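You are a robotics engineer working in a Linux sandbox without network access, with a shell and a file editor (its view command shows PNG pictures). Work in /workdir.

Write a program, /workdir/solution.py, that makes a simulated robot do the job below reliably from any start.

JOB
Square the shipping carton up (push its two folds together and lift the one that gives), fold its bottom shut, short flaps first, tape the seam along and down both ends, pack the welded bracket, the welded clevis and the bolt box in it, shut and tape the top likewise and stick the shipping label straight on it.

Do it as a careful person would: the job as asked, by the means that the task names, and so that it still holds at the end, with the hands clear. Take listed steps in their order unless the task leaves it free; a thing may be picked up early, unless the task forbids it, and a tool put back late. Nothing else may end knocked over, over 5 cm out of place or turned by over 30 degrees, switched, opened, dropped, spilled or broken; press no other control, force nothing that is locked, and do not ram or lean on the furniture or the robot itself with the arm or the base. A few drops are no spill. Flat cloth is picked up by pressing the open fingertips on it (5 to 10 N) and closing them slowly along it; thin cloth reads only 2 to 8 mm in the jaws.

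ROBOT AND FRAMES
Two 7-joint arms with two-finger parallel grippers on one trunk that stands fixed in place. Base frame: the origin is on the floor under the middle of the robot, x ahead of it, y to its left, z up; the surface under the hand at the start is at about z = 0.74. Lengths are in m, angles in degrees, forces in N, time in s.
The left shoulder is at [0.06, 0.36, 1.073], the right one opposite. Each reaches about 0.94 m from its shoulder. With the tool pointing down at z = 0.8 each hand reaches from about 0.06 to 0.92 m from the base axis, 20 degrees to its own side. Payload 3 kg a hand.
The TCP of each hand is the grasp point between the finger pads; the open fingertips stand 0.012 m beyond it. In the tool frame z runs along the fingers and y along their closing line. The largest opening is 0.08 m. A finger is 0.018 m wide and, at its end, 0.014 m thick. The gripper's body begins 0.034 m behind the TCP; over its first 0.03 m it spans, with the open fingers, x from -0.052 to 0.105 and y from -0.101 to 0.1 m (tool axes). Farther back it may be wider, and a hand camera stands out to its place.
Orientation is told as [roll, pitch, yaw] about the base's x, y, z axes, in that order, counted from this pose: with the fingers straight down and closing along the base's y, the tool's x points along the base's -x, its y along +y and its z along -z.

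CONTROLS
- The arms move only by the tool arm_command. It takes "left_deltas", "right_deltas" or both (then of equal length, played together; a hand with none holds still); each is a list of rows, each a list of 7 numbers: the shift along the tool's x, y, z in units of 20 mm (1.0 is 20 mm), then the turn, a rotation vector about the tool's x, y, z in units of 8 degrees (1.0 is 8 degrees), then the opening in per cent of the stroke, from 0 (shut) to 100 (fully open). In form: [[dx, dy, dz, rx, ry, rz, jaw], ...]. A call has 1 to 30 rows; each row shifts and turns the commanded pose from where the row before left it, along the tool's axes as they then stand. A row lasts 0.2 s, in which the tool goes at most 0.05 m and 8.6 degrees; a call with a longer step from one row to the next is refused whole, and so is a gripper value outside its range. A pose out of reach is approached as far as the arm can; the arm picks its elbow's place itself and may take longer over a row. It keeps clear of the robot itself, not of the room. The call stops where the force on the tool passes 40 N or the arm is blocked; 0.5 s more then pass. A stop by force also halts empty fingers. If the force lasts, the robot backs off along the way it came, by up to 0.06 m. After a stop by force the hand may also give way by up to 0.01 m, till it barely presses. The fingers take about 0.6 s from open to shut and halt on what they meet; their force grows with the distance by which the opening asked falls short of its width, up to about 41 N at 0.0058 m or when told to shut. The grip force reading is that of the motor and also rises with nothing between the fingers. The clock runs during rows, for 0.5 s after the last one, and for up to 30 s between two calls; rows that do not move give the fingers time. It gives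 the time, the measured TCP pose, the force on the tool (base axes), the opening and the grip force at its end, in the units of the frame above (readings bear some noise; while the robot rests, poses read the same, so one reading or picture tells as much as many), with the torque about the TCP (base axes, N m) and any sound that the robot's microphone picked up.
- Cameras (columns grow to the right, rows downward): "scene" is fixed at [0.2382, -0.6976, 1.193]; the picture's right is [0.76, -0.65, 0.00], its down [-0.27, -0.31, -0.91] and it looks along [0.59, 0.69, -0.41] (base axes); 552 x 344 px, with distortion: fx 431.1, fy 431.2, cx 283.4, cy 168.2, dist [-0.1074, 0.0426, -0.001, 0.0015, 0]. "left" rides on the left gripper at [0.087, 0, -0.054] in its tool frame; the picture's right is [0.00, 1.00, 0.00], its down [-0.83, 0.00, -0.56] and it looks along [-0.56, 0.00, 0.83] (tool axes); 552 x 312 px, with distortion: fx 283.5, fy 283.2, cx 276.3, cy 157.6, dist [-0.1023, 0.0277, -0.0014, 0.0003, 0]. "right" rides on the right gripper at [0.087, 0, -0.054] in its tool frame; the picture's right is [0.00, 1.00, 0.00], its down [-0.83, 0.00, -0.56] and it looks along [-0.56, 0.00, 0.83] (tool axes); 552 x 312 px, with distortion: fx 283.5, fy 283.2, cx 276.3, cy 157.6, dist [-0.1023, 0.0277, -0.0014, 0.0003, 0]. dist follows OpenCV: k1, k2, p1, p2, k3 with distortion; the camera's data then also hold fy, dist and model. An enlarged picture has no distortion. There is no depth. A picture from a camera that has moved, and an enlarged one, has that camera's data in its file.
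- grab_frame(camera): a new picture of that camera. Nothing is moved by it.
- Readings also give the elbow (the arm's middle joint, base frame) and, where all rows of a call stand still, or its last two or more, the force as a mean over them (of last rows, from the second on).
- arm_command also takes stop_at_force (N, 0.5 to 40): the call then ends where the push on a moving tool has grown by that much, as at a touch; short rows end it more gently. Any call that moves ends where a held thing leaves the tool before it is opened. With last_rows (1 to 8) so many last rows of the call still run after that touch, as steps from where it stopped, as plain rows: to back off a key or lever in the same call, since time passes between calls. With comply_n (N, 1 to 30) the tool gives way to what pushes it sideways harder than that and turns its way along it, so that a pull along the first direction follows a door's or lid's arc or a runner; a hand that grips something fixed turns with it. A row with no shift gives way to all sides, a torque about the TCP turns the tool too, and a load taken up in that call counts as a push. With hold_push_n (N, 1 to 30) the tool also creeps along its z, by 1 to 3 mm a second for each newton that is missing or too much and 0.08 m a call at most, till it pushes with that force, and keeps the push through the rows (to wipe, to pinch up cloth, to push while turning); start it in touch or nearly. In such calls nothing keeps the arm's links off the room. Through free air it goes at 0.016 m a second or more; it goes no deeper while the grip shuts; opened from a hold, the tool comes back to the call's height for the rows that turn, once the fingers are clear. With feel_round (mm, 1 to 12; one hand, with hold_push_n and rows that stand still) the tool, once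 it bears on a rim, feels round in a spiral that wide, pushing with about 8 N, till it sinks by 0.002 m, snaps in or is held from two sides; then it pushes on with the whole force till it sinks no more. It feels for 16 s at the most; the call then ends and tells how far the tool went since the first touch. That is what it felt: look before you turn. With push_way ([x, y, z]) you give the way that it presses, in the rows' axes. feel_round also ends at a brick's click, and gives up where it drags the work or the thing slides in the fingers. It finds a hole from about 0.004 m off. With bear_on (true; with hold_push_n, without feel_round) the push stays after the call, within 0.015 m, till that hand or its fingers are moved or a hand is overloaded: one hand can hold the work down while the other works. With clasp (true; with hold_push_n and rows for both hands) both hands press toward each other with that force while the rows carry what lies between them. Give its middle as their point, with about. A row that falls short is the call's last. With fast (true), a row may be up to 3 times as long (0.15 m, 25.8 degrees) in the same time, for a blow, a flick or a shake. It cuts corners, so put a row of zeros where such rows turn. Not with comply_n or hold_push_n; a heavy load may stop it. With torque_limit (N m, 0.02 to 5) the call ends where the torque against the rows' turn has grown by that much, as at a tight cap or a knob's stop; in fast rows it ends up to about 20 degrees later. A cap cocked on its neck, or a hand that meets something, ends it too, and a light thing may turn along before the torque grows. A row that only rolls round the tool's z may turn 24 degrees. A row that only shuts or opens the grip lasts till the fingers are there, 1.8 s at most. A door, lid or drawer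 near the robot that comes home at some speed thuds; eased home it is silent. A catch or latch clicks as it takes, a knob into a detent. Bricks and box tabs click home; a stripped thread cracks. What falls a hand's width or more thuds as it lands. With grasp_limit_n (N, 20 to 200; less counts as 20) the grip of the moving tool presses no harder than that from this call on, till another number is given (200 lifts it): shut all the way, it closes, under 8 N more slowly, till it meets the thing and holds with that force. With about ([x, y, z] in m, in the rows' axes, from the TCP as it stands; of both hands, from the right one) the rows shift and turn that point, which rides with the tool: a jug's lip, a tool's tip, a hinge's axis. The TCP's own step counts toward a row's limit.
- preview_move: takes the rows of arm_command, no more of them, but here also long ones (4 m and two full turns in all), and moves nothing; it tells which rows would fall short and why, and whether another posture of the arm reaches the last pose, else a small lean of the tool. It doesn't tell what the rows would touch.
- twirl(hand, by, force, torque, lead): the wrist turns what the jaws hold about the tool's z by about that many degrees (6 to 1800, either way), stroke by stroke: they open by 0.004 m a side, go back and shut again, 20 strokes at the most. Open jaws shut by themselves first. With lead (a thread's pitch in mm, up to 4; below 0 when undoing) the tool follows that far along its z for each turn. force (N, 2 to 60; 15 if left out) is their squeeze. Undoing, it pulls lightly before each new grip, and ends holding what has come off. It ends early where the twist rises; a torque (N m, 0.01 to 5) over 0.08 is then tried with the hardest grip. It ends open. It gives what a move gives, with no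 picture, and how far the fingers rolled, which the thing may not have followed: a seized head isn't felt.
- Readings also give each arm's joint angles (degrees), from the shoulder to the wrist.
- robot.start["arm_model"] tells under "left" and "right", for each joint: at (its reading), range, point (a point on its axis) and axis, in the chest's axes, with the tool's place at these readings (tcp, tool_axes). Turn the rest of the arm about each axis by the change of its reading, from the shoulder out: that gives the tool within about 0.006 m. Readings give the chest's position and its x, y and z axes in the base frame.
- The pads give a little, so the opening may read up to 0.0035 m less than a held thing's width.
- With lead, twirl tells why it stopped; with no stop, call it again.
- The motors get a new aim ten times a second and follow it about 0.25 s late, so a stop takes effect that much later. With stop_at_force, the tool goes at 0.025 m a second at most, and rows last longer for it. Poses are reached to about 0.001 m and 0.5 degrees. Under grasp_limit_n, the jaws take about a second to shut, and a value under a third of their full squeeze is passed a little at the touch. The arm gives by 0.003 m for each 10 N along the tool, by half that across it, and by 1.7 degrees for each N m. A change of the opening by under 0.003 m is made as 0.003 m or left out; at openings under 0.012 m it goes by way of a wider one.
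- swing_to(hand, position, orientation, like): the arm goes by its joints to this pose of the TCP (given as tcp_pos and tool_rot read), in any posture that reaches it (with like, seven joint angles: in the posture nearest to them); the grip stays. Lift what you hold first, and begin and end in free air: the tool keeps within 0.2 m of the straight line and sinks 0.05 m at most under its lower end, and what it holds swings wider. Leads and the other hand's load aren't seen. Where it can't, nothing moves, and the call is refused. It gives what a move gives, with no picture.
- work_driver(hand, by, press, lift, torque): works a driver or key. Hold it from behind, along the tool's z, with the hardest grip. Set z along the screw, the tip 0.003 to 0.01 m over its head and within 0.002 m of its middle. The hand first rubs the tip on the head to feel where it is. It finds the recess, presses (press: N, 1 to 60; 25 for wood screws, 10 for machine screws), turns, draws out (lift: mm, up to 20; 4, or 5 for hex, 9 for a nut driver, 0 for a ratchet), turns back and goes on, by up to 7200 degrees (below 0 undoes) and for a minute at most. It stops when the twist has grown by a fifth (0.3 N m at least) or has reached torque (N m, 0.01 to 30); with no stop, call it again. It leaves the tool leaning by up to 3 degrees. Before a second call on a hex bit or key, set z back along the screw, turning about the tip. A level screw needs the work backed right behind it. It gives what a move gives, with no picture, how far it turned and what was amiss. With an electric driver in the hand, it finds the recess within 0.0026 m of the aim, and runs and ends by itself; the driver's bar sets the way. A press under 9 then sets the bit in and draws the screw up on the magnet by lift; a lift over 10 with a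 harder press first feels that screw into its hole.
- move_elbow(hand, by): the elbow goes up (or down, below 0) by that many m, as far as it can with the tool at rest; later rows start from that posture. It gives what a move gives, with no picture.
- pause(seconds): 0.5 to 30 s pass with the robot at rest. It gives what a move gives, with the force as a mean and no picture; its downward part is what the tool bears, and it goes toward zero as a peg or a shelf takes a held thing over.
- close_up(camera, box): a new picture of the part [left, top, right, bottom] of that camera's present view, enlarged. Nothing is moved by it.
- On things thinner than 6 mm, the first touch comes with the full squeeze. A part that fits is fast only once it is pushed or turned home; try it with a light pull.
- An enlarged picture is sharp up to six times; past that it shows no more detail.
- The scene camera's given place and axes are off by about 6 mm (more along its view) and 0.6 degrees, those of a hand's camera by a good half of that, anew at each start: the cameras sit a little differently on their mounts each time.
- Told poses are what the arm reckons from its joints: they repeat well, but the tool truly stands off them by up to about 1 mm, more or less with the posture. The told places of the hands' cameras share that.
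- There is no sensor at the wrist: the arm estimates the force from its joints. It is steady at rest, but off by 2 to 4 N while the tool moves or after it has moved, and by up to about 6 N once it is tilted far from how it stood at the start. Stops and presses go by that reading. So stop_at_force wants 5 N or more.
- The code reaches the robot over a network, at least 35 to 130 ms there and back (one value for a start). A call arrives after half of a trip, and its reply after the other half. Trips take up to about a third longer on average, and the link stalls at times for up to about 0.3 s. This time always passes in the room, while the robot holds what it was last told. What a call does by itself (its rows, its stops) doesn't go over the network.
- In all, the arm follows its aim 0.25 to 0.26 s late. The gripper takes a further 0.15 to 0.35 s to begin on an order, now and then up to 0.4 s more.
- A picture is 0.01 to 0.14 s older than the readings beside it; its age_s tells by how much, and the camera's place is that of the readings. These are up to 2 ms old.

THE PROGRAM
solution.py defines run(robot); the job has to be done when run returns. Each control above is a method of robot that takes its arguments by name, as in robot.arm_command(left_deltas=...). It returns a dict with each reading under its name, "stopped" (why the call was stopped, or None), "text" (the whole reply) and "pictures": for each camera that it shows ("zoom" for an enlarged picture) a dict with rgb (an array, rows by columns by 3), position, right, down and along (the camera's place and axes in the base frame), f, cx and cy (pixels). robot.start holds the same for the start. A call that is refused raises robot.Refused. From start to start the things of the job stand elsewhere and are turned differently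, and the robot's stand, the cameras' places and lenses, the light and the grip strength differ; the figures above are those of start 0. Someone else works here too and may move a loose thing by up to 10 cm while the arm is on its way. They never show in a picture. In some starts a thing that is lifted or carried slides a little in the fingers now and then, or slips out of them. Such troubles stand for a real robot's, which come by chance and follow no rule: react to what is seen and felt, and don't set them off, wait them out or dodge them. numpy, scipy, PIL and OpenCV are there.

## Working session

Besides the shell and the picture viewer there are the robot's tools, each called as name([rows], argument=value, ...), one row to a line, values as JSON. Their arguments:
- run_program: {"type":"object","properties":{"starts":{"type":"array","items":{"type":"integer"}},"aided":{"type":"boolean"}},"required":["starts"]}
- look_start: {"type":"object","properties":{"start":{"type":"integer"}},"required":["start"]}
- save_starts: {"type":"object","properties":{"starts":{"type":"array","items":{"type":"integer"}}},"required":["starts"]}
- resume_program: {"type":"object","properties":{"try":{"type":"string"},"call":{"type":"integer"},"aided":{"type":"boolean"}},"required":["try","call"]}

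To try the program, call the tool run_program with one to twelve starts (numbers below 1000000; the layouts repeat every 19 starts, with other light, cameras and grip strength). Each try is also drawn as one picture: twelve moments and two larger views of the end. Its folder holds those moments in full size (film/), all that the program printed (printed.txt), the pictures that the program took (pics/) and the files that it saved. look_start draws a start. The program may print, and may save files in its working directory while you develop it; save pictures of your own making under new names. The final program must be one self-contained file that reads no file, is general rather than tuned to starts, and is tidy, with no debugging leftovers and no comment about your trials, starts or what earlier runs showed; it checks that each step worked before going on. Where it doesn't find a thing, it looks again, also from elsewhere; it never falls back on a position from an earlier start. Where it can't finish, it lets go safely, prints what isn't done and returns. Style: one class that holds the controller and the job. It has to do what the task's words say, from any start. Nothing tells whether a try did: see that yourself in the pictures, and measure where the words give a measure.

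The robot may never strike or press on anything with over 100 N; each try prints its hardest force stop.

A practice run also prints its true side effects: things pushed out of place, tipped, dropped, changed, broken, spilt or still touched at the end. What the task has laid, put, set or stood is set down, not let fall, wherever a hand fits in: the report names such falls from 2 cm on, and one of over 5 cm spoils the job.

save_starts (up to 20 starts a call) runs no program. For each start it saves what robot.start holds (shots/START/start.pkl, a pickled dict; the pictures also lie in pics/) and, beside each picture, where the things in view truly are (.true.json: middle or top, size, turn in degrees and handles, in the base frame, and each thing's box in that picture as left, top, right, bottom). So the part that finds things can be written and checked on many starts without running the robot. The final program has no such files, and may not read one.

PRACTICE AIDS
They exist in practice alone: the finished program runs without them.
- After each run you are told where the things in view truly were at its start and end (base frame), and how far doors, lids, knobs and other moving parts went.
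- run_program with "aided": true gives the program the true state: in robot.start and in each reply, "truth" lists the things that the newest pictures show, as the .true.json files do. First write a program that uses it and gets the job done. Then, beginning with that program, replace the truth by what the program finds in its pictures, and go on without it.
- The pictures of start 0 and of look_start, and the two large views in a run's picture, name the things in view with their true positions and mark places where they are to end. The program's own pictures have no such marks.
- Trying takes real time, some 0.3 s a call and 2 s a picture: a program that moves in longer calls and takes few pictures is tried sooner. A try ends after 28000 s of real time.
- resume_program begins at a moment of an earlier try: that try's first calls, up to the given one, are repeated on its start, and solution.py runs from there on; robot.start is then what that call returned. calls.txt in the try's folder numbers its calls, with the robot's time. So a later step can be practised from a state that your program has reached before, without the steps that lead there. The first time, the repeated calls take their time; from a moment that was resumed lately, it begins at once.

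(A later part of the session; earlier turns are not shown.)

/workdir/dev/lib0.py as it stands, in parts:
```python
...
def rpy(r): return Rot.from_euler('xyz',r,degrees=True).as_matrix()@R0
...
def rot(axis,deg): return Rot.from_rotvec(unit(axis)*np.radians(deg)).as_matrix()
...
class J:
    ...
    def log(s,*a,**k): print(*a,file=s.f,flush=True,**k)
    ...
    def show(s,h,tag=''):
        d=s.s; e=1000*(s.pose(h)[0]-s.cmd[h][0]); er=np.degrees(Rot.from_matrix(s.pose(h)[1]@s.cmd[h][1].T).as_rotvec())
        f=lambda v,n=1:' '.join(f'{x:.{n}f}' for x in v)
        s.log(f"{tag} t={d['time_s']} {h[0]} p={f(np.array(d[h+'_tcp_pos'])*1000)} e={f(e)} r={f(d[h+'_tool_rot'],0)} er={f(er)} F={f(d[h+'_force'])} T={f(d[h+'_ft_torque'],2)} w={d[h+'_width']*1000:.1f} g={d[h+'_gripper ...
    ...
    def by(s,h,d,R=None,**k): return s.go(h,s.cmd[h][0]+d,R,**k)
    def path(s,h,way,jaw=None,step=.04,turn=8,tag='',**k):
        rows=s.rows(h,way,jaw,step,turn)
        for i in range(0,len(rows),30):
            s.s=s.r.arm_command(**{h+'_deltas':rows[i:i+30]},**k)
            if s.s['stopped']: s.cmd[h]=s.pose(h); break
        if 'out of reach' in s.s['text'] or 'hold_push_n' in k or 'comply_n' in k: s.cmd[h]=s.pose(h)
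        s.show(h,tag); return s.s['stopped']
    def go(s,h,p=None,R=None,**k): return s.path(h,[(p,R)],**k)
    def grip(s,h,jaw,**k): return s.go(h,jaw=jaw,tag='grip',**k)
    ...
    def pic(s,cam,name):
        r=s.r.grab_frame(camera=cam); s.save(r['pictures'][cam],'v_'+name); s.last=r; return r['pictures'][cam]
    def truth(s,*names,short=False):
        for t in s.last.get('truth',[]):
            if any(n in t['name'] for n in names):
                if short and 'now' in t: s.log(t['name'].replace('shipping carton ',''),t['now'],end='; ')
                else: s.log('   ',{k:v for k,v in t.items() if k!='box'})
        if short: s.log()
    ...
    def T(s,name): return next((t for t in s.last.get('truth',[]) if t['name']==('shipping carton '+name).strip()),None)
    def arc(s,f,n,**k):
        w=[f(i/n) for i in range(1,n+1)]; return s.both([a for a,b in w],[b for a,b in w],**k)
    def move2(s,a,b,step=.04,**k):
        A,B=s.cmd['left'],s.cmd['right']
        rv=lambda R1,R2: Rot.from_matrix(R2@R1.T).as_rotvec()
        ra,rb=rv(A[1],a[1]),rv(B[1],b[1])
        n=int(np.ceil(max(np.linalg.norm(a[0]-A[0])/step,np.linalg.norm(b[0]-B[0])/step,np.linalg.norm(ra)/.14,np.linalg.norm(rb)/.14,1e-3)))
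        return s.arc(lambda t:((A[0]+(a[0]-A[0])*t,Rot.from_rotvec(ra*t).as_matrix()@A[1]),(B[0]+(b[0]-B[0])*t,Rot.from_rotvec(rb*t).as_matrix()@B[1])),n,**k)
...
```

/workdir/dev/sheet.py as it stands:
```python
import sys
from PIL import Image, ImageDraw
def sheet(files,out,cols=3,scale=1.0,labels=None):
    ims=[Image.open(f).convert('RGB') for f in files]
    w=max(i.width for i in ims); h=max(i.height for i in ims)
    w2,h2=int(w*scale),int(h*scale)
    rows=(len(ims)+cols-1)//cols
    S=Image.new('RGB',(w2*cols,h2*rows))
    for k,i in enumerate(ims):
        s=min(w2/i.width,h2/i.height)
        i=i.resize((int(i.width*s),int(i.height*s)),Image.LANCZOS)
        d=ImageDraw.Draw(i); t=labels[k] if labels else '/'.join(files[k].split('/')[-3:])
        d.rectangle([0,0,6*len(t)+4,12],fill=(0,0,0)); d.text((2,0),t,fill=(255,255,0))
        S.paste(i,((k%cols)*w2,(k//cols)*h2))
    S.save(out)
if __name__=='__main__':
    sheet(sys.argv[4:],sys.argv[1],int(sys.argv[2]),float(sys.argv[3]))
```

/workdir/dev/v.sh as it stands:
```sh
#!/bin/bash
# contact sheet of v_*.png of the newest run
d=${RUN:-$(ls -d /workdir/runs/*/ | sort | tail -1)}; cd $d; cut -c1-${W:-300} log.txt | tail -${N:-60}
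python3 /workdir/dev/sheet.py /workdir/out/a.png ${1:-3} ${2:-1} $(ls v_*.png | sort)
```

resume_program(try="runs/023_start0", call=59, aided=true)

```text
start 0: the program ran to its end; ended at 107 s after 24 calls; force stops 0; side effects: none; picture: runs/024_start0/film.png
truly, at the start (base frame, m): shipping carton middle [0.73, -0.075, 0.742], turned -90.0 degrees; welded bracket middle [0.712, 0.127, 0.759], turned -101.0 degrees; shipping carton inside top [0.685, -0.075, 0.818], turned -90.0 degrees; welded clevis middle [0.706, 0.284, 0.759], turned 32.0 degrees; bolt box middle [0.587, 0.106, 0.756], turned 147.0 degrees; shipping label middle [0.82, 0.14, 0.815], turned -90.0 degrees; shipping carton back bottom flap middle [0.641, -0.225, 0.751], turned to 0.0 degrees (shut 90.0, open 0.0); shipping carton right bottom flap middle [0.645, -0.26, 0.744], turned to -0.0 degrees (shut 90.0, open 0.0); shipping carton back wall middle [0.73, -0.225, 0.751], turned to 178.0 degrees (shut 90.0, open 0.0); shipping carton right wall middle [0.73, -0.26, 0.744], turned to 2.0 degrees (shut 90.0, open 0.0); shipping carton front bottom flap middle [0.641, -0.075, 0.742], turned to 0.0 degrees (shut 90.0, open 0.0); shipping carton left bottom flap middle [0.645, -0.04, 0.748], turned to 0.0 degrees (shut 90.0, open 0.0); shipping carton back top flap middle [0.819, -0.225, 0.751], turned to 0.0 degrees (shut 90.0, open 0.0); shipping carton right top flap middle [0.815, -0.26, 0.744], turned to -0.0 degrees (shut 90.0, open 0.0); label feeder middle [0.846, 0.14, 0.777], turned -90.0 degrees; shipping carton left wall middle [0.73, -0.04, 0.748], turned to 2.0 degrees (shut 90.0, open 0.0)
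truly, at the end (base frame, m): shipping carton middle [0.585, -0.151, 0.866], turned -98.0 degrees; welded bracket middle [0.712, 0.127, 0.759], turned -101.0 degrees; shipping carton inside top [0.661, -0.162, 0.911], turned -98.0 degrees; welded clevis middle [0.706, 0.284, 0.759], turned 32.0 degrees; bolt box middle [0.58, 0.118, 0.756], turned 147.0 degrees; shipping carton left bottom flap middle [0.67, -0.088, 0.93], turned to 64.0 degrees (shut 90.0, open 0.0); shipping carton right bottom flap middle [0.652, -0.239, 0.921], turned to 77.8 degrees (shut 90.0, open 0.0); shipping carton front bottom flap middle [0.584, -0.151, 0.955], turned to -1.0 degrees (shut 90.0, open 0.0); shipping carton right wall middle [0.646, -0.276, 0.866], turned to 87.4 degrees (shut 90.0, open 0.0); shipping carton left wall middle [0.676, -0.054, 0.866], turned to 87.4 degrees (shut 90.0, open 0.0); shipping carton back bottom flap middle [0.737, -0.179, 0.955], turned to -0.3 degrees (shut 90.0, open 0.0); shipping carton back wall middle [0.736, -0.179, 0.866], turned to 92.6 degrees (shut 90.0, open 0.0); shipping carton right top flap middle [0.646, -0.276, 0.782], turned to 0.0 degrees (shut 90.0, open 0.0); shipping carton left top flap middle [0.676, -0.054, 0.782], turned to 0.0 degrees (shut 90.0, open 0.0); shipping carton front top flap middle [0.586, -0.152, 0.778], turned to 0.9 degrees (shut 90.0, open 0.0); shipping carton back top flap middle [0.736, -0.178, 0.778], turned to 1.0 degrees (shut 90.0, open 0.0)
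truly, parts that move: shipping carton back bottom flap turns from 90 (shut) to 0 (open) degrees: 0 at the start, -0.3 to 0 on the way, -0.3 at the end; shipping carton right bottom flap turns from 90 (shut) to 0 (open) degrees: -0 at the start, -0 to 145.8 on the way, 77.8 at the end; shipping carton back wall turns from 90 (shut) to 0 (open) degrees: 178 at the start, 87.8 to 178 on the way, 92.6 at the end; shipping carton right wall turns from 90 (shut) to 0 (open) degrees: 2 at the start, 2 to 92.2 on the way, 87.4 at the end; shipping carton front bottom flap turns from 90 (shut) to 0 (open) degrees: 0 at the start, -1.1 to 0.1 on the way, -1 at the end; shipping carton left bottom flap turns from 90 (shut) to 0 (open) degrees: 0 at the start, 0 to 121.6 on the way, 64 at the end; shipping carton back top flap turns from 90 (shut) to 0 (open) degrees: 0 at the start, 0 to 2.7 on the way, 1 at the end; shipping carton right top flap turns from 90 (shut) to 0 (open) degrees: -0 at the start, -0 to -0 on the way, 0 at the end
```

```bash
cd /workdir; sed -i 's/ bottom flap/B/g; s/ top flap/T/g' $(ls -d runs/*/ | tail -1)/log.txt; W=200 dev/v.sh 4 0.6
```

```text
30 [-1.9, 7.6, 0.9] [-0.3, -4.6, 1.8]  leftB 27.6; rightB 27.0; backB 0.0; frontB 0.1; 
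60 [-1.7, 7.4, 2.9] [-0.7, -5.0, 0.8]  leftB 56.7; rightB 56.4; backB 0.0; frontB 0.1; 
90 [-0.6, 5.4, 3.0] [0.3, -4.2, 3.0]  rightB 86.7; leftB 84.9; frontB 0.1; backB 0.0; 
90 [-0.2, 5.3, 3.0] [0.4, -4.3, 3.2]  rightB 86.7; leftB 84.9; frontB 0.1; backB 0.0; rightT 0.0; frontT 0.8; backT 0.9; 
up [0.1, 0.8, -1.1] [-1.1, -0.4, -0.1]  rightB 45.4; leftB 44.4; frontB 0.1; backB 0.0; rightT 0.0; frontT 1.0; backT 0.8; 
115 [-1.0, 2.9, 4.3] [0.0, -0.3, 7.6]  leftB 103.2; rightB 113.9; frontB 0.1; backB 0.0; rightT 0.0; frontT 0.7; backT 1.3; 
up [-2.1, 0.8, -1.2] [0.7, 0.9, -0.8]  leftB 52.1; rightB 58.0; frontB 0.1; backB 0.0; rightT 0.0; frontT 1.1; backT 1.0; 
130 [-0.8, 2.8, 3.5] [-0.5, 0.4, 4.8]  leftB 114.4; rightB 140.1; rightT 0.0; frontB -1.1; backB -0.3; frontT 1.1; backT 1.0; 
up [-1.0, 2.4, -0.3] [0.0, -0.6, 0.0]  leftB 58.7; rightB 72.6; frontB -1.1; backB -0.3; rightT 0.0; frontT 1.0; backT 1.0; 
138 [0.6, 1.0, 4.0] [0.4, 1.2, 3.5]  leftB 121.6; rightB 145.7; rightT 0.0; leftT 0.0; frontB -1.0; backB -0.3; frontT 0.9; backT 1.1; 
up [-0.4, 0.9, -0.8] [-0.2, 0.2, -0.2]  leftB 64.0; rightB 77.8; frontB -1.0; backB -0.3; rightT 0.0; frontT 0.9; backT 1.0; 
{'name': 'shipping carton', 'centre': [0.585, -0.151, 0.866], 'size': [0.22, 0.101, 0.004], 'yaw': -98.0, 'tilt': 90, 'foot_top_z': [0.816, 0.917]}
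```

View /workdir/out/a.png

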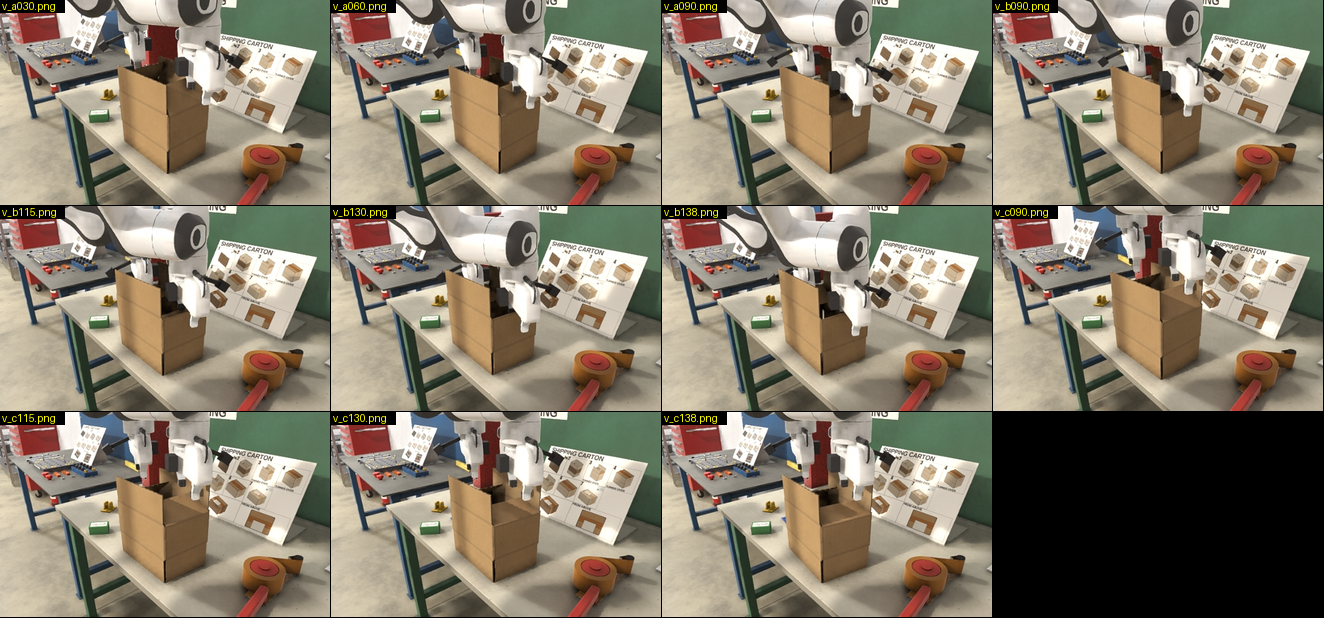

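```bash
cd /workdir; cat dev/lib0.py; cat dev/mk.sh dev/v.sh; ls runs
```

```text
import numpy as np, pickle, json, cv2
from PIL import Image
from scipy.spatial.transform import Rotation as Rot
np.set_printoptions(precision=4,suppress=True,linewidth=160)
R0=np.diag([-1.,1,-1])
def rpy(r): return Rot.from_euler('xyz',r,degrees=True).as_matrix()@R0
def unit(v): v=np.array(v,float); return v/np.linalg.norm(v)
def frame(z,y):
    z=unit(z); y=np.array(y,float); y=unit(y-z*(y@z)); return np.column_stack([np.cross(y,z),y,z])
def rot(axis,deg): return Rot.from_rotvec(unit(axis)*np.radians(deg)).as_matrix()
CAM_P=np.array([0.087,0,-0.054]); CAM_R=np.array([[0,1,0],[-0.8276,0,-0.5613],[-0.5613,0,0.8276]]).T
class J:
    def __init__(s,robot):
        s.r=robot; s.s=robot.start; s.jaw={h:100*s.s[h+'_width']/.08 for h in('left','right')}
        for h in s.jaw:
            if s.s[h+'_gripper_force']>10: s.jaw[h]=0
            s.jaw[h]=float(np.clip(s.jaw[h],0,100))
        s.cmd={h:s.pose(h) for h in s.jaw}; s.f=open('log.txt','w')
    def log(s,*a,**k): print(*a,file=s.f,flush=True,**k)
    def pose(s,h): return np.array(s.s[h+'_tcp_pos']),rpy(s.s[h+'_tool_rot'])
    def rows(s,h,way,jaw=None,step=.04,turn=8):
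        p0,Ra=s.cmd[h]; rows=[]
        if jaw is not None: s.jaw[h]=jaw
        for p,R in way:
            p=p0 if p is None else np.array(p,float); R=Ra if R is None else R
            rv=Rot.from_matrix(Ra.T@R).as_rotvec()
            n=int(max(1,np.ceil(np.linalg.norm(p-p0)/step-1e-6),np.ceil(np.degrees(np.linalg.norm(rv))/turn-1e-6)))
            Rc=Ra
            for i in range(n):
                rows.append([float(v) for v in [*(Rc.T@(p-p0)/n/.02),*(np.degrees(rv)/n/8),s.jaw[h]]])
                Rc=Rc@Rot.from_rotvec(rv/n).as_matrix()
            p0,Ra=p,R
        s.cmd[h]=(p0,Ra)
        return rows
    def show(s,h,tag=''):
        d=s.s; e=1000*(s.pose(h)[0]-s.cmd[h][0]); er=np.degrees(Rot.from_matrix(s.pose(h)[1]@s.cmd[h][1].T).as_rotvec())
        f=lambda v,n=1:' '.join(f'{x:.{n}f}' for x in v)
        s.log(f"{tag} t={d['time_s']} {h[0]} p={f(np.array(d[h+'_tcp_pos'])*1000)} e={f(e)} r={f(d[h+'_tool_rot'],0)} er={f(er)} F={f(d[h+'_force'])} T={f(d[h+'_ft_torque'],2)} w={d[h+'_width']*1000:.1f} g={d[h+'_gripper_force']} q={f(d[h+'_joint angles'],0)}", *[l[:150] for l in d['text'].split('\n') if not l.startswith(('left_','right_','time_s','chest','left joints','right joints'))])
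    def both(s,wl,wr,jl=None,jr=None,tag='',**k):
        A=s.rows('left',wl,jl,1,99); B=s.rows('right',wr,jr,1,99)
        for i in range(0,len(A),30):
            s.s=s.r.arm_command(left_deltas=A[i:i+30],right_deltas=B[i:i+30],**k)
            if s.s['stopped']: s.cmd={h:s.pose(h) for h in s.cmd}; break
        s.show('left',tag); s.show('right',tag); return s.s['stopped']
    def by(s,h,d,R=None,**k): return s.go(h,s.cmd[h][0]+d,R,**k)
    def path(s,h,way,jaw=None,step=.04,turn=8,tag='',**k):
        rows=s.rows(h,way,jaw,step,turn)
        for i in range(0,len(rows),30):
            s.s=s.r.arm_command(**{h+'_deltas':rows[i:i+30]},**k)
            if s.s['stopped']: s.cmd[h]=s.pose(h); break
        if 'out of reach' in s.s['text'] or 'hold_push_n' in k or 'comply_n' in k: s.cmd[h]=s.pose(h)
        s.show(h,tag); return s.s['stopped']
    def go(s,h,p=None,R=None,**k): return s.path(h,[(p,R)],**k)
    def grip(s,h,jaw,**k): return s.go(h,jaw=jaw,tag='grip',**k)
    def swing(s,h,p,R,like=None):
        o=Rot.from_matrix(R@R0.T).as_euler('xyz',degrees=True)
        k={} if like is None else dict(like=[float(v) for v in like])
        s.s=s.r.swing_to(hand=h,position=[float(v) for v in p],orientation=[float(v) for v in o],**k); s.cmd[h]=s.pose(h); s.show(h,'swing')
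    def save(s,p,name):
        Image.fromarray(p['rgb']).save(name+'.png')
        json.dump({k:(v.tolist() if hasattr(v,'tolist') else v) for k,v in p.items() if k!='rgb'},open(name+'.json','w'))
    def zoom(s,cam,box,name):
        r=s.r.close_up(camera=cam,box=[int(b) for b in box]); s.save(r['pictures']['zoom'],'v_'+name); s.last=r; return r['pictures']['zoom']
    def pic(s,cam,name):
        r=s.r.grab_frame(camera=cam); s.save(r['pictures'][cam],'v_'+name); s.last=r; return r['pictures'][cam]
    def truth(s,*names,short=False):
        for t in s.last.get('truth',[]):
            if any(n in t['name'] for n in names):
                if short and 'now' in t: s.log(t['name'].replace('shipping carton ',''),t['now'],end='; ')
                else: s.log('   ',{k:v for k,v in t.items() if k!='box'})
        if short: s.log()
    def look_pose(s,eye,at,right):
        a=unit(np.array(at)-eye); r=np.array(right,float); r=unit(r-a*(a@r)); C=np.column_stack([r,np.cross(a,r),a])
        R=C@CAM_R.T; return np.array(eye)-R@CAM_P,R
    def zoom_at(s,cam,at,size,name):
        if cam=='scene': c=s.r.start['pictures']['scene'] if 'scene' in s.r.start.get('pictures',{}) else s.pic('scene','sc'); P,C,f,cx,cy=c['position'],np.column_stack([c['right'],c['down'],c['along']]),c['f'],c['cx'],c['cy']; H=344
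        else:
            p,R=s.pose(cam); P=p+R@CAM_P; C=R@CAM_R; f,cx,cy=283.5,276,157;H=312
        v=C.T@(np.array(at)-P); x=v[:2]/v[2]; x=x*(1-0.1*(x@x)); u,w=f*x[0]+cx,f*x[1]+cy; hw=f*size/v[2]/2; hh=hw*H/552
        return s.zoom(cam,[max(0,u-hw),max(0,w-hh),min(552,u+hw),min(H,w+hh)],name)
    def T(s,name): return next((t for t in s.last.get('truth',[]) if t['name']==('shipping carton '+name).strip()),None)
    def arc(s,f,n,**k):
        w=[f(i/n) for i in range(1,n+1)]; return s.both([a for a,b in w],[b for a,b in w],**k)
    def move2(s,a,b,step=.04,**k):
        A,B=s.cmd['left'],s.cmd['right']
        rv=lambda R1,R2: Rot.from_matrix(R2@R1.T).as_rotvec()
        ra,rb=rv(A[1],a[1]),rv(B[1],b[1])
        n=int(np.ceil(max(np.linalg.norm(a[0]-A[0])/step,np.linalg.norm(b[0]-B[0])/step,np.linalg.norm(ra)/.14,np.linalg.norm(rb)/.14,1e-3)))
        return s.arc(lambda t:((A[0]+(a[0]-A[0])*t,Rot.from_rotvec(ra*t).as_matrix()@A[1]),(B[0]+(b[0]-B[0])*t,Rot.from_rotvec(rb*t).as_matrix()@B[1])),n,**k)
    def ang(s,*n):
        s.last=s.r.grab_frame(camera="scene"); s.truth(*n,short=True)
def clasp(c,gap,ang,beta=42):
    b=np.radians(beta); out=[]
    for sg in(1,-1):
        n=np.array([0,sg,0.]); up=np.array([0,0,1.]); z=-n*np.cos(b)-up*np.sin(b); x=n*np.sin(b)-up*np.cos(b); Q=rot([0,1,0],ang)
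        out.append((np.array(c)+n*(gap+.015)+Q@up*.001,Q@np.column_stack([x,np.cross(z,x),z])))
    return out
def counter():
    import fcntl
    with open('/workdir/out/counter','r+') as f:
        fcntl.flock(f,fcntl.LOCK_EX); n=int(f.read()); f.seek(0); f.write(str(n+1)); return n
def shortflap(c,zh,s,h,g=25):
    out=[]
    for sg,yaw in((1,-g),(-1,180-g)):
        R=rpy([0,0,yaw]); inw=np.array([0,-sg,0.]); f=R[:,1]*np.sign(R[:,1]@inw)*.047; w=np.array([np.sign(R[0,0]),0,0])
        tip=np.array([c[0],c[1],zh+h])-inw*(.110-s); p=tip+[0,0,.012]-inw*(f@inw)-.004*w
        out.append((p,R))
    return out
#!/bin/bash
# usage: mk.sh < experiment
cat /workdir/dev/lib0.py - > /workdir/solution.py
#!/bin/bash
# contact sheet of v_*.png of the newest run
d=${RUN:-$(ls -d /workdir/runs/*/ | sort | tail -1)}; cd $d; cut -c1-${W:-300} log.txt | tail -${N:-60}
python3 /workdir/dev/sheet.py /workdir/out/a.png ${1:-3} ${2:-1} $(ls v_*.png | sort)
002_start0
003_start0
004_start0
005_start0
006_start0
007_start0
008_start0
009_start0
010_start0
011_start0
012_start0
013_start0
014_start0
015_start0
016_start0
017_start0
018_start0
018_start19
018_start38
019_start0
020_start0
021_start0
022_start0
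023_start0
024_start0
```

```bash
cd /workdir; cat solution.py | sed -n '/^def run/,$p'; cat runs/024_start0/calls.txt | tail -40; cat dev/kin.py
```

```text
def run(robot):
    j=J(robot); show=j.show; j.show=lambda *a:None
    c=[.6545,-.169]; zh=.913; j.jaw={'left':100,'right':100}
    j.move2(*shortflap(c,zh,-.03,.11)); j.move2(*shortflap(c,zh,-.02,.05))
    def at(th):
        t=np.radians(th)
        if th<=90: return shortflap(c,zh,.055*np.sin(t)-.0135*np.cos(t)-.01*np.sin(t)**2,.05*np.cos(t)+.0035*np.sin(t))
        return shortflap(c,zh,.045,.035/np.tan(t)+.0035/np.sin(t))
    th0=0
    def F(tag): j.log(tag,j.s['left_force'],j.s['right_force'],j.s['stopped'] or '',end=' ')
    for th in(30,60,90):
        j.arc(lambda t:at(th0+(th-th0)*t),6); th0=th; F(th); j.pic('scene','a%03d'%th); j.truth('bottom flap',short=True)
    for th in(90,115,130,138):
        j.move2(*at(th),step=.006); F(th); j.pic('scene','b%03d'%th); j.truth('flap',short=True)
        if j.s['stopped']: break
        j.move2(*shortflap(c,zh,.045,.075),step=.015); F('up'); j.pic('scene','c%03d'%th); j.truth('flap',short=True)
    j.log(j.T(''))
44 54.8 s arm_command
45 56.0 s arm_command
46 58.3 s arm_command
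47 59.3 s arm_command
48 61.0 s arm_command
49 62.0 s arm_command
50 62.1 s grab_frame
51 63.9 s arm_command
52 63.9 s grab_frame
53 67.7 s arm_command
54 67.8 s grab_frame
55 69.7 s arm_command
56 69.8 s grab_frame
57 71.7 s arm_command
58 74.2 s arm_command
59 74.3 s grab_frame
60 77.7 s arm_command
61 78.6 s arm_command
62 80.4 s arm_command
63 80.4 s grab_frame
64 82.4 s arm_command
65 82.5 s grab_frame
66 84.5 s arm_command
67 84.5 s grab_frame
68 85.5 s arm_command
69 85.6 s grab_frame
70 87.3 s arm_command
71 87.4 s grab_frame
72 91.2 s arm_command
73 91.2 s grab_frame
74 93.2 s arm_command
75 93.3 s grab_frame
76 97.5 s arm_command
77 97.5 s grab_frame
78 99.7 s arm_command
79 99.8 s grab_frame
80 104.3 s arm_command
81 104.4 s grab_frame
82 106.7 s arm_command
83 106.8 s grab_frame
import numpy as np, pickle
from scipy.spatial.transform import Rotation as Rot
def skew(a): return np.array([[0,-a[2],a[1]],[a[2],0,-a[0]],[-a[1],a[0],0]])
class Arm:
    def __init__(s,start,h):
        m=start['arm_model'][h]; C=np.array(start['chest axes']).T; o=np.array(start['chest position'])
        s.q0=np.radians(m['at']); s.lim=np.radians(m['range']); s.pt=np.array(m['point'])@C.T+o; s.ax=np.array(m['axis'])@C.T
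        s.ax/=np.linalg.norm(s.ax,axis=1,keepdims=True)
        s.tcp=C@m['tcp']+o; s.R=C@np.array(m['tool_axes']).T; s.K=[skew(a) for a in s.ax]; s.K2=[k@k for k in s.K]
    def fk(s,q):
        R=np.eye(3); t=np.zeros(3); P=np.empty((7,3)); A=np.empty((7,3))
        for i in range(7):
            P[i]=R@s.pt[i]+t; A[i]=R@s.ax[i]; d=q[i]-s.q0[i]
            R=R@(np.eye(3)+np.sin(d)*s.K[i]+(1-np.cos(d))*s.K2[i]); t=P[i]-R@s.pt[i]
        return R@s.tcp+t,R@s.R,P,A
    def ik(s,p,R,q,n=60,pull=0.15):
        q=np.array(q,float); mid=s.lim.mean(1); half=np.ptp(s.lim,axis=1)/2
        for k in range(n):
            pp,RR,P,A=s.fk(q); e=np.r_[p-pp,.3*Rot.from_matrix(R@RR.T).as_rotvec()]
            J=np.r_[np.cross(A,pp-P).T,.3*A.T]; Ji=J.T@np.linalg.inv(J@J.T+2e-4*np.eye(6))
            g=-pull*((q-mid)/half)**3*(k<n-8)
            d=Ji@e+g-Ji@(J@g); d*=min(1,.3/max(abs(d).max(),1e-9))
            q=np.clip(q+d,s.lim[:,0]+.02,s.lim[:,1]-.02)
            if np.linalg.norm(e)<2e-4 and abs(d).max()<2e-3: break
        return q,np.linalg.norm(e)
    def margin(s,q): return np.degrees(np.minimum(q-s.lim[:,0],s.lim[:,1]-q).min())
    def follow(s,way,q=None,verbose=True):
        q=s.q0 if q is None else q; p0,Ra=s.fk(q)[:2]; out=[]
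        for p,R in way:
            rv=Rot.from_matrix(Ra.T@R).as_rotvec(); n=int(max(1,np.linalg.norm(p-p0)/.05,np.linalg.norm(rv)/.2)); w=0
            for i in range(1,n+1):
                q,e=s.ik(p0+(p-p0)*i/n,Ra@Rot.from_rotvec(rv*i/n).as_matrix(),q,25); w=max(w,e)
            p0,Ra=p,R; out.append((q,w))
            if verbose: P=s.fk(q)[2]; print(np.round(p,3),'q',np.degrees(q).round().astype(int),'err %.3f'%w,'mar %.0f'%s.margin(q),'elb',P[3].round(2),'wr',P[5].round(2))
        return out
def arms(n=0):
    st=pickle.load(open(f'/workdir/shots/{n}/start.pkl','rb')); return {h:Arm(st,h) for h in('left','right')}
```

View /workdir/start0/pics/000_scene.png

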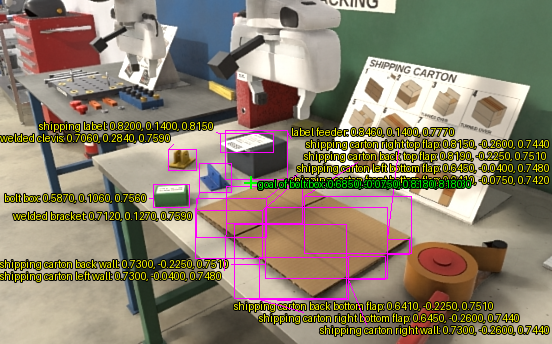

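```bash
cd /workdir; ls runs/024_start0 runs/024_start0/film; cat runs/024_start0/log.txt | cut -c1-400; cat runs/023_start0/log.txt | cut -c1-300 | tail -20
```

```text
runs/024_start0:
calls.txt
film
film.png
log.txt
pics
printed.txt
solution.py
v_a030.json
v_a030.png
v_a060.json
v_a060.png
v_a090.json
v_a090.png
v_b090.json
v_b090.png
v_b115.json
v_b115.png
v_b130.json
v_b130.png
v_b138.json
v_b138.png
v_c090.json
v_c090.png
v_c115.json
v_c115.png
v_c130.json
v_c130.png
v_c138.json
v_c138.png

runs/024_start0/film:
00_54s.png
01_68s.png
02_74s.png
03_80s.png
04_80s.png
05_85s.png
06_86s.png
07_91s.png
08_93s.png
09_100s.png
10_104s.png
11_107s.png
30 [-1.9, 7.6, 0.9] [-0.3, -4.6, 1.8]  leftB 27.6; rightB 27.0; backB 0.0; frontB 0.1; 
60 [-1.7, 7.4, 2.9] [-0.7, -5.0, 0.8]  leftB 56.7; rightB 56.4; backB 0.0; frontB 0.1; 
90 [-0.6, 5.4, 3.0] [0.3, -4.2, 3.0]  rightB 86.7; leftB 84.9; frontB 0.1; backB 0.0; 
90 [-0.2, 5.3, 3.0] [0.4, -4.3, 3.2]  rightB 86.7; leftB 84.9; frontB 0.1; backB 0.0; rightT 0.0; frontT 0.8; backT 0.9; 
up [0.1, 0.8, -1.1] [-1.1, -0.4, -0.1]  rightB 45.4; leftB 44.4; frontB 0.1; backB 0.0; rightT 0.0; frontT 1.0; backT 0.8; 
115 [-1.0, 2.9, 4.3] [0.0, -0.3, 7.6]  leftB 103.2; rightB 113.9; frontB 0.1; backB 0.0; rightT 0.0; frontT 0.7; backT 1.3; 
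up [-2.1, 0.8, -1.2] [0.7, 0.9, -0.8]  leftB 52.1; rightB 58.0; frontB 0.1; backB 0.0; rightT 0.0; frontT 1.1; backT 1.0; 
130 [-0.8, 2.8, 3.5] [-0.5, 0.4, 4.8]  leftB 114.4; rightB 140.1; rightT 0.0; frontB -1.1; backB -0.3; frontT 1.1; backT 1.0; 
up [-1.0, 2.4, -0.3] [0.0, -0.6, 0.0]  leftB 58.7; rightB 72.6; frontB -1.1; backB -0.3; rightT 0.0; frontT 1.0; backT 1.0; 
138 [0.6, 1.0, 4.0] [0.4, 1.2, 3.5]  leftB 121.6; rightB 145.7; rightT 0.0; leftT 0.0; frontB -1.0; backB -0.3; frontT 0.9; backT 1.1; 
up [-0.4, 0.9, -0.8] [-0.2, 0.2, -0.2]  leftB 64.0; rightB 77.8; frontB -1.0; backB -0.3; rightT 0.0; frontT 0.9; backT 1.0; 
{'name': 'shipping carton', 'centre': [0.585, -0.151, 0.866], 'size': [0.22, 0.101, 0.004], 'yaw': -98.0, 'tilt': 90, 'foot_top_z': [0.816, 0.917]}
touch t=61.0 l p=653.6 -40.9 826.2 e=0.3 0.1 0.5 r=56 -32 -128 er=0.4 0.2 0.0 F=-4.7 3.7 2.9 T=-0.04 -0.11 0.04 w=56.1 g=0.2 q=-14 69 48 110 -19 -27 -99
touch t=61.0 r p=653.7 -297.7 825.9 e=0.4 -0.7 0.2 r=-56 -32 128 er=0.2 0.1 -0.1 F=-0.8 -4.1 1.8 T=0.18 0.06 -0.01 w=56.4 g=0.3 q=-65 64 66 125 55 8 -191
sq t=62.0 l p=654.8 -41.6 825.8 e=1.5 4.4 0.1 r=56 -31 -128 er=0.5 0.2 0.3 F=-4.4 11.5 2.9 T=-0.05 -0.10 -0.08 w=56.1 g=0.3 q=-13 69 48 110 -18 -27 -99
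sq t=62.0 r p=653.6 -297.3 825.9 e=0.3 -5.3 0.2 r=-56 -32 128 er=-0.1 0.1 -0.3 F=-0.7 -12.4 1.7 T=0.16 0.04 -0.01 w=56.4 g=0.1 q=-65 64 66 125 55 7 -191
left wall 89.7; back wall 90.3; 
lift t=63.9 l p=654.8 -41.7 914.6 e=1.5 4.3 -1.1 r=56 -31 -128 er=0.6 0.2 0.3 F=-5.2 12.9 0.9 T=0.08 -0.13 0.03 w=56.1 g=0.1 q=-16 56 52 116 -13 -24 -95
lift t=63.9 r p=653.4 -297.5 914.3 e=0.1 -5.5 -1.4 r=-56 -32 128 er=-0.2 0.2 -0.5 F=-1.1 -13.0 0.7 T=0.09 0.18 0.02 w=56.4 g=0.2 q=-70 50 73 130 58 12 -182
right wall 89.8; left wall 89.9; back wall 90.2; 
turn t=67.7 l p=657.2 -41.4 915.9 e=2.5 4.6 0.2 r=-56 -32 -52 er=0.2 -0.2 0.1 F=-5.3 12.8 1.7 T=-0.02 -0.13 0.33 w=56.1 g=0.1 q=-14 67 56 76 12 66 -53
turn t=67.7 r p=654.8 -297.5 915.5 e=0.1 -5.5 -0.2 r=56 -32 52 er=-0.1 -0.1 0.1 F=-0.1 -12.8 0.8 T=0.30 0.04 0.01 w=56.4 g=0.0 q=-34 50 34 84 22 91 -78
right wall 90.0; left wall 90.1; back wall 90.0; 
{'name': 'shipping carton', 'centre': [0.571, -0.169, 0.917], 'size': [0.22, 0.101, 0.004], 'yaw': -91.0, 'tilt': 92, 'foot_top_z': [0.865, 0.969]}
down t=69.7 l p=664.6 -41.4 866.1 e=1.9 4.6 -0.1 r=-56 -32 -52 er=0.3 -0.3 0.2 F=-6.1 13.3 2.1 T=0.08 -0.35 0.42 w=56.1 g=0.2 q=-12 72 53 72 10 66 -55
down t=69.7 r p=663.6 -297.4 867.6 e=0.9 -5.4 1.4 r=56 -32 52 er=0.2 -0.3 0.1 F=-0.5 -11.8 3.7 T=0.26 0.01 0.11 w=56.7 g=1.0 q=-31 56 32 81 21 89 -79
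right wall 90.7; left wall 90.8; back wall 89.3; 
{'name': 'shipping carton', 'centre': [0.579, -0.17, 0.867], 'size': [0.22, 0.101, 0.004], 'yaw': -90.0, 'tilt': 90, 'foot_top_z': [0.816, 0.918]}
    {'name': 'shipping carton', 'centre': [0.578, -0.169, 0.866], 'size': [0.22, 0.101, 0.004], 'yaw': -90.0, 'tilt': 90, 'foot_top_z': [0.816, 0.917]}
right bottom flap -0.0; left bottom flap 0.0; right wall 90.1; left wall 90.1; back bottom flap 0.0; front bottom flap 0.1; back wall 89.9; right top flap 0.0; left top flap 0.0; back top flap 1.8; 
{'name': 'shipping carton', 'centre': [0.578, -0.169, 0.866], 'size': [0.22, 0.101, 0.004], 'yaw': -90.0, 'tilt': 90, 'foot_top_z': [0.816, 0.917]}
```

```bash
cd /workdir; cat >> dev/lib0.py <<'E'
def longflap(c,zh,th,r=.055,beta=50,extra=0,half=.073):
    b=np.radians(beta); t=np.radians(th); out=[]; up=np.array([0,0,1.])
    for sg in(1,-1):
        n=np.array([0,sg,0.]); z=-n*np.cos(b)-up*np.sin(b); x=n*np.sin(b)-up*np.cos(b)
        m=n*np.cos(t)+up*np.sin(t); d=-n*np.sin(t)+up*np.cos(t)
        out.append((np.array([c[0],c[1],zh])+n*half+r*d+m*(.002+extra+.012*np.cos(t-b)+.009*abs(np.sin(t-b))),np.column_stack([x,np.cross(z,x),z])))
    return out
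E
dev/mk.sh <<'E'
def run(robot):
    j=J(robot); show=j.show; j.show=lambda *a:None
    c=np.array([.6545,-.169]); j.jaw={'left':100,'right':100}
    L,R=j.cmd['left'],j.cmd['right']
    j.move2((L[0]+[0,.02,.06],L[1]),(R[0]+[0,-.02,.06],R[1]))
    j.move2((np.array([.62,.15,1.06]),rpy([0,0,-60])),(np.array([c[0]-.075,c[1],1.05]),rpy([0,0,90])))
    j.pic('scene','a0'); j.log(j.T(''))
    j.grip('right',40); j.go('right',[c[0]-.075,c[1],.972]); j.grip('right',0); show('right','pinch')
    p,R=j.cmd['right']; c3=np.r_[c,p[2]]
    j.path('right',[(c3+rot([0,0,1],a)@(p-c3),rot([0,0,1],a)@R) for a in np.arange(6,91,6)]); show('right','yaw')
    j.pic('scene','a1'); j.log(j.T('')); j.truth('flap','wall',short=True)
    j.grip('right',60); j.by('right',[0,0,.07]); j.pic('scene','a2'); j.log(j.T(''))
    j.jaw={'left':100,'right':100}
    A=longflap(c,.917,0,extra=.04)
    j.move2(*[(p+[0,0,.08],R) for p,R in A]); j.move2(*A); show('left'); show('right')
    j.move2(*longflap(c,.917,0,extra=.003),step=.02)
    th0=0
    for th in(5,10,15,20,30,45,60,75,90):
        j.arc(lambda t:longflap(c,.917,th0+(th-th0)*t),3); th0=th
        j.log(th,j.s['left_force'],j.s['right_force'],j.s['stopped'] or '',end=' '); j.pic('scene','b%03d'%th); j.truth('bottom flap',short=True)
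        if j.s['stopped'] or abs(j.s['left_force'][1])>25: break
    j.log(j.T(''))
E
```

```text
(no output)
```

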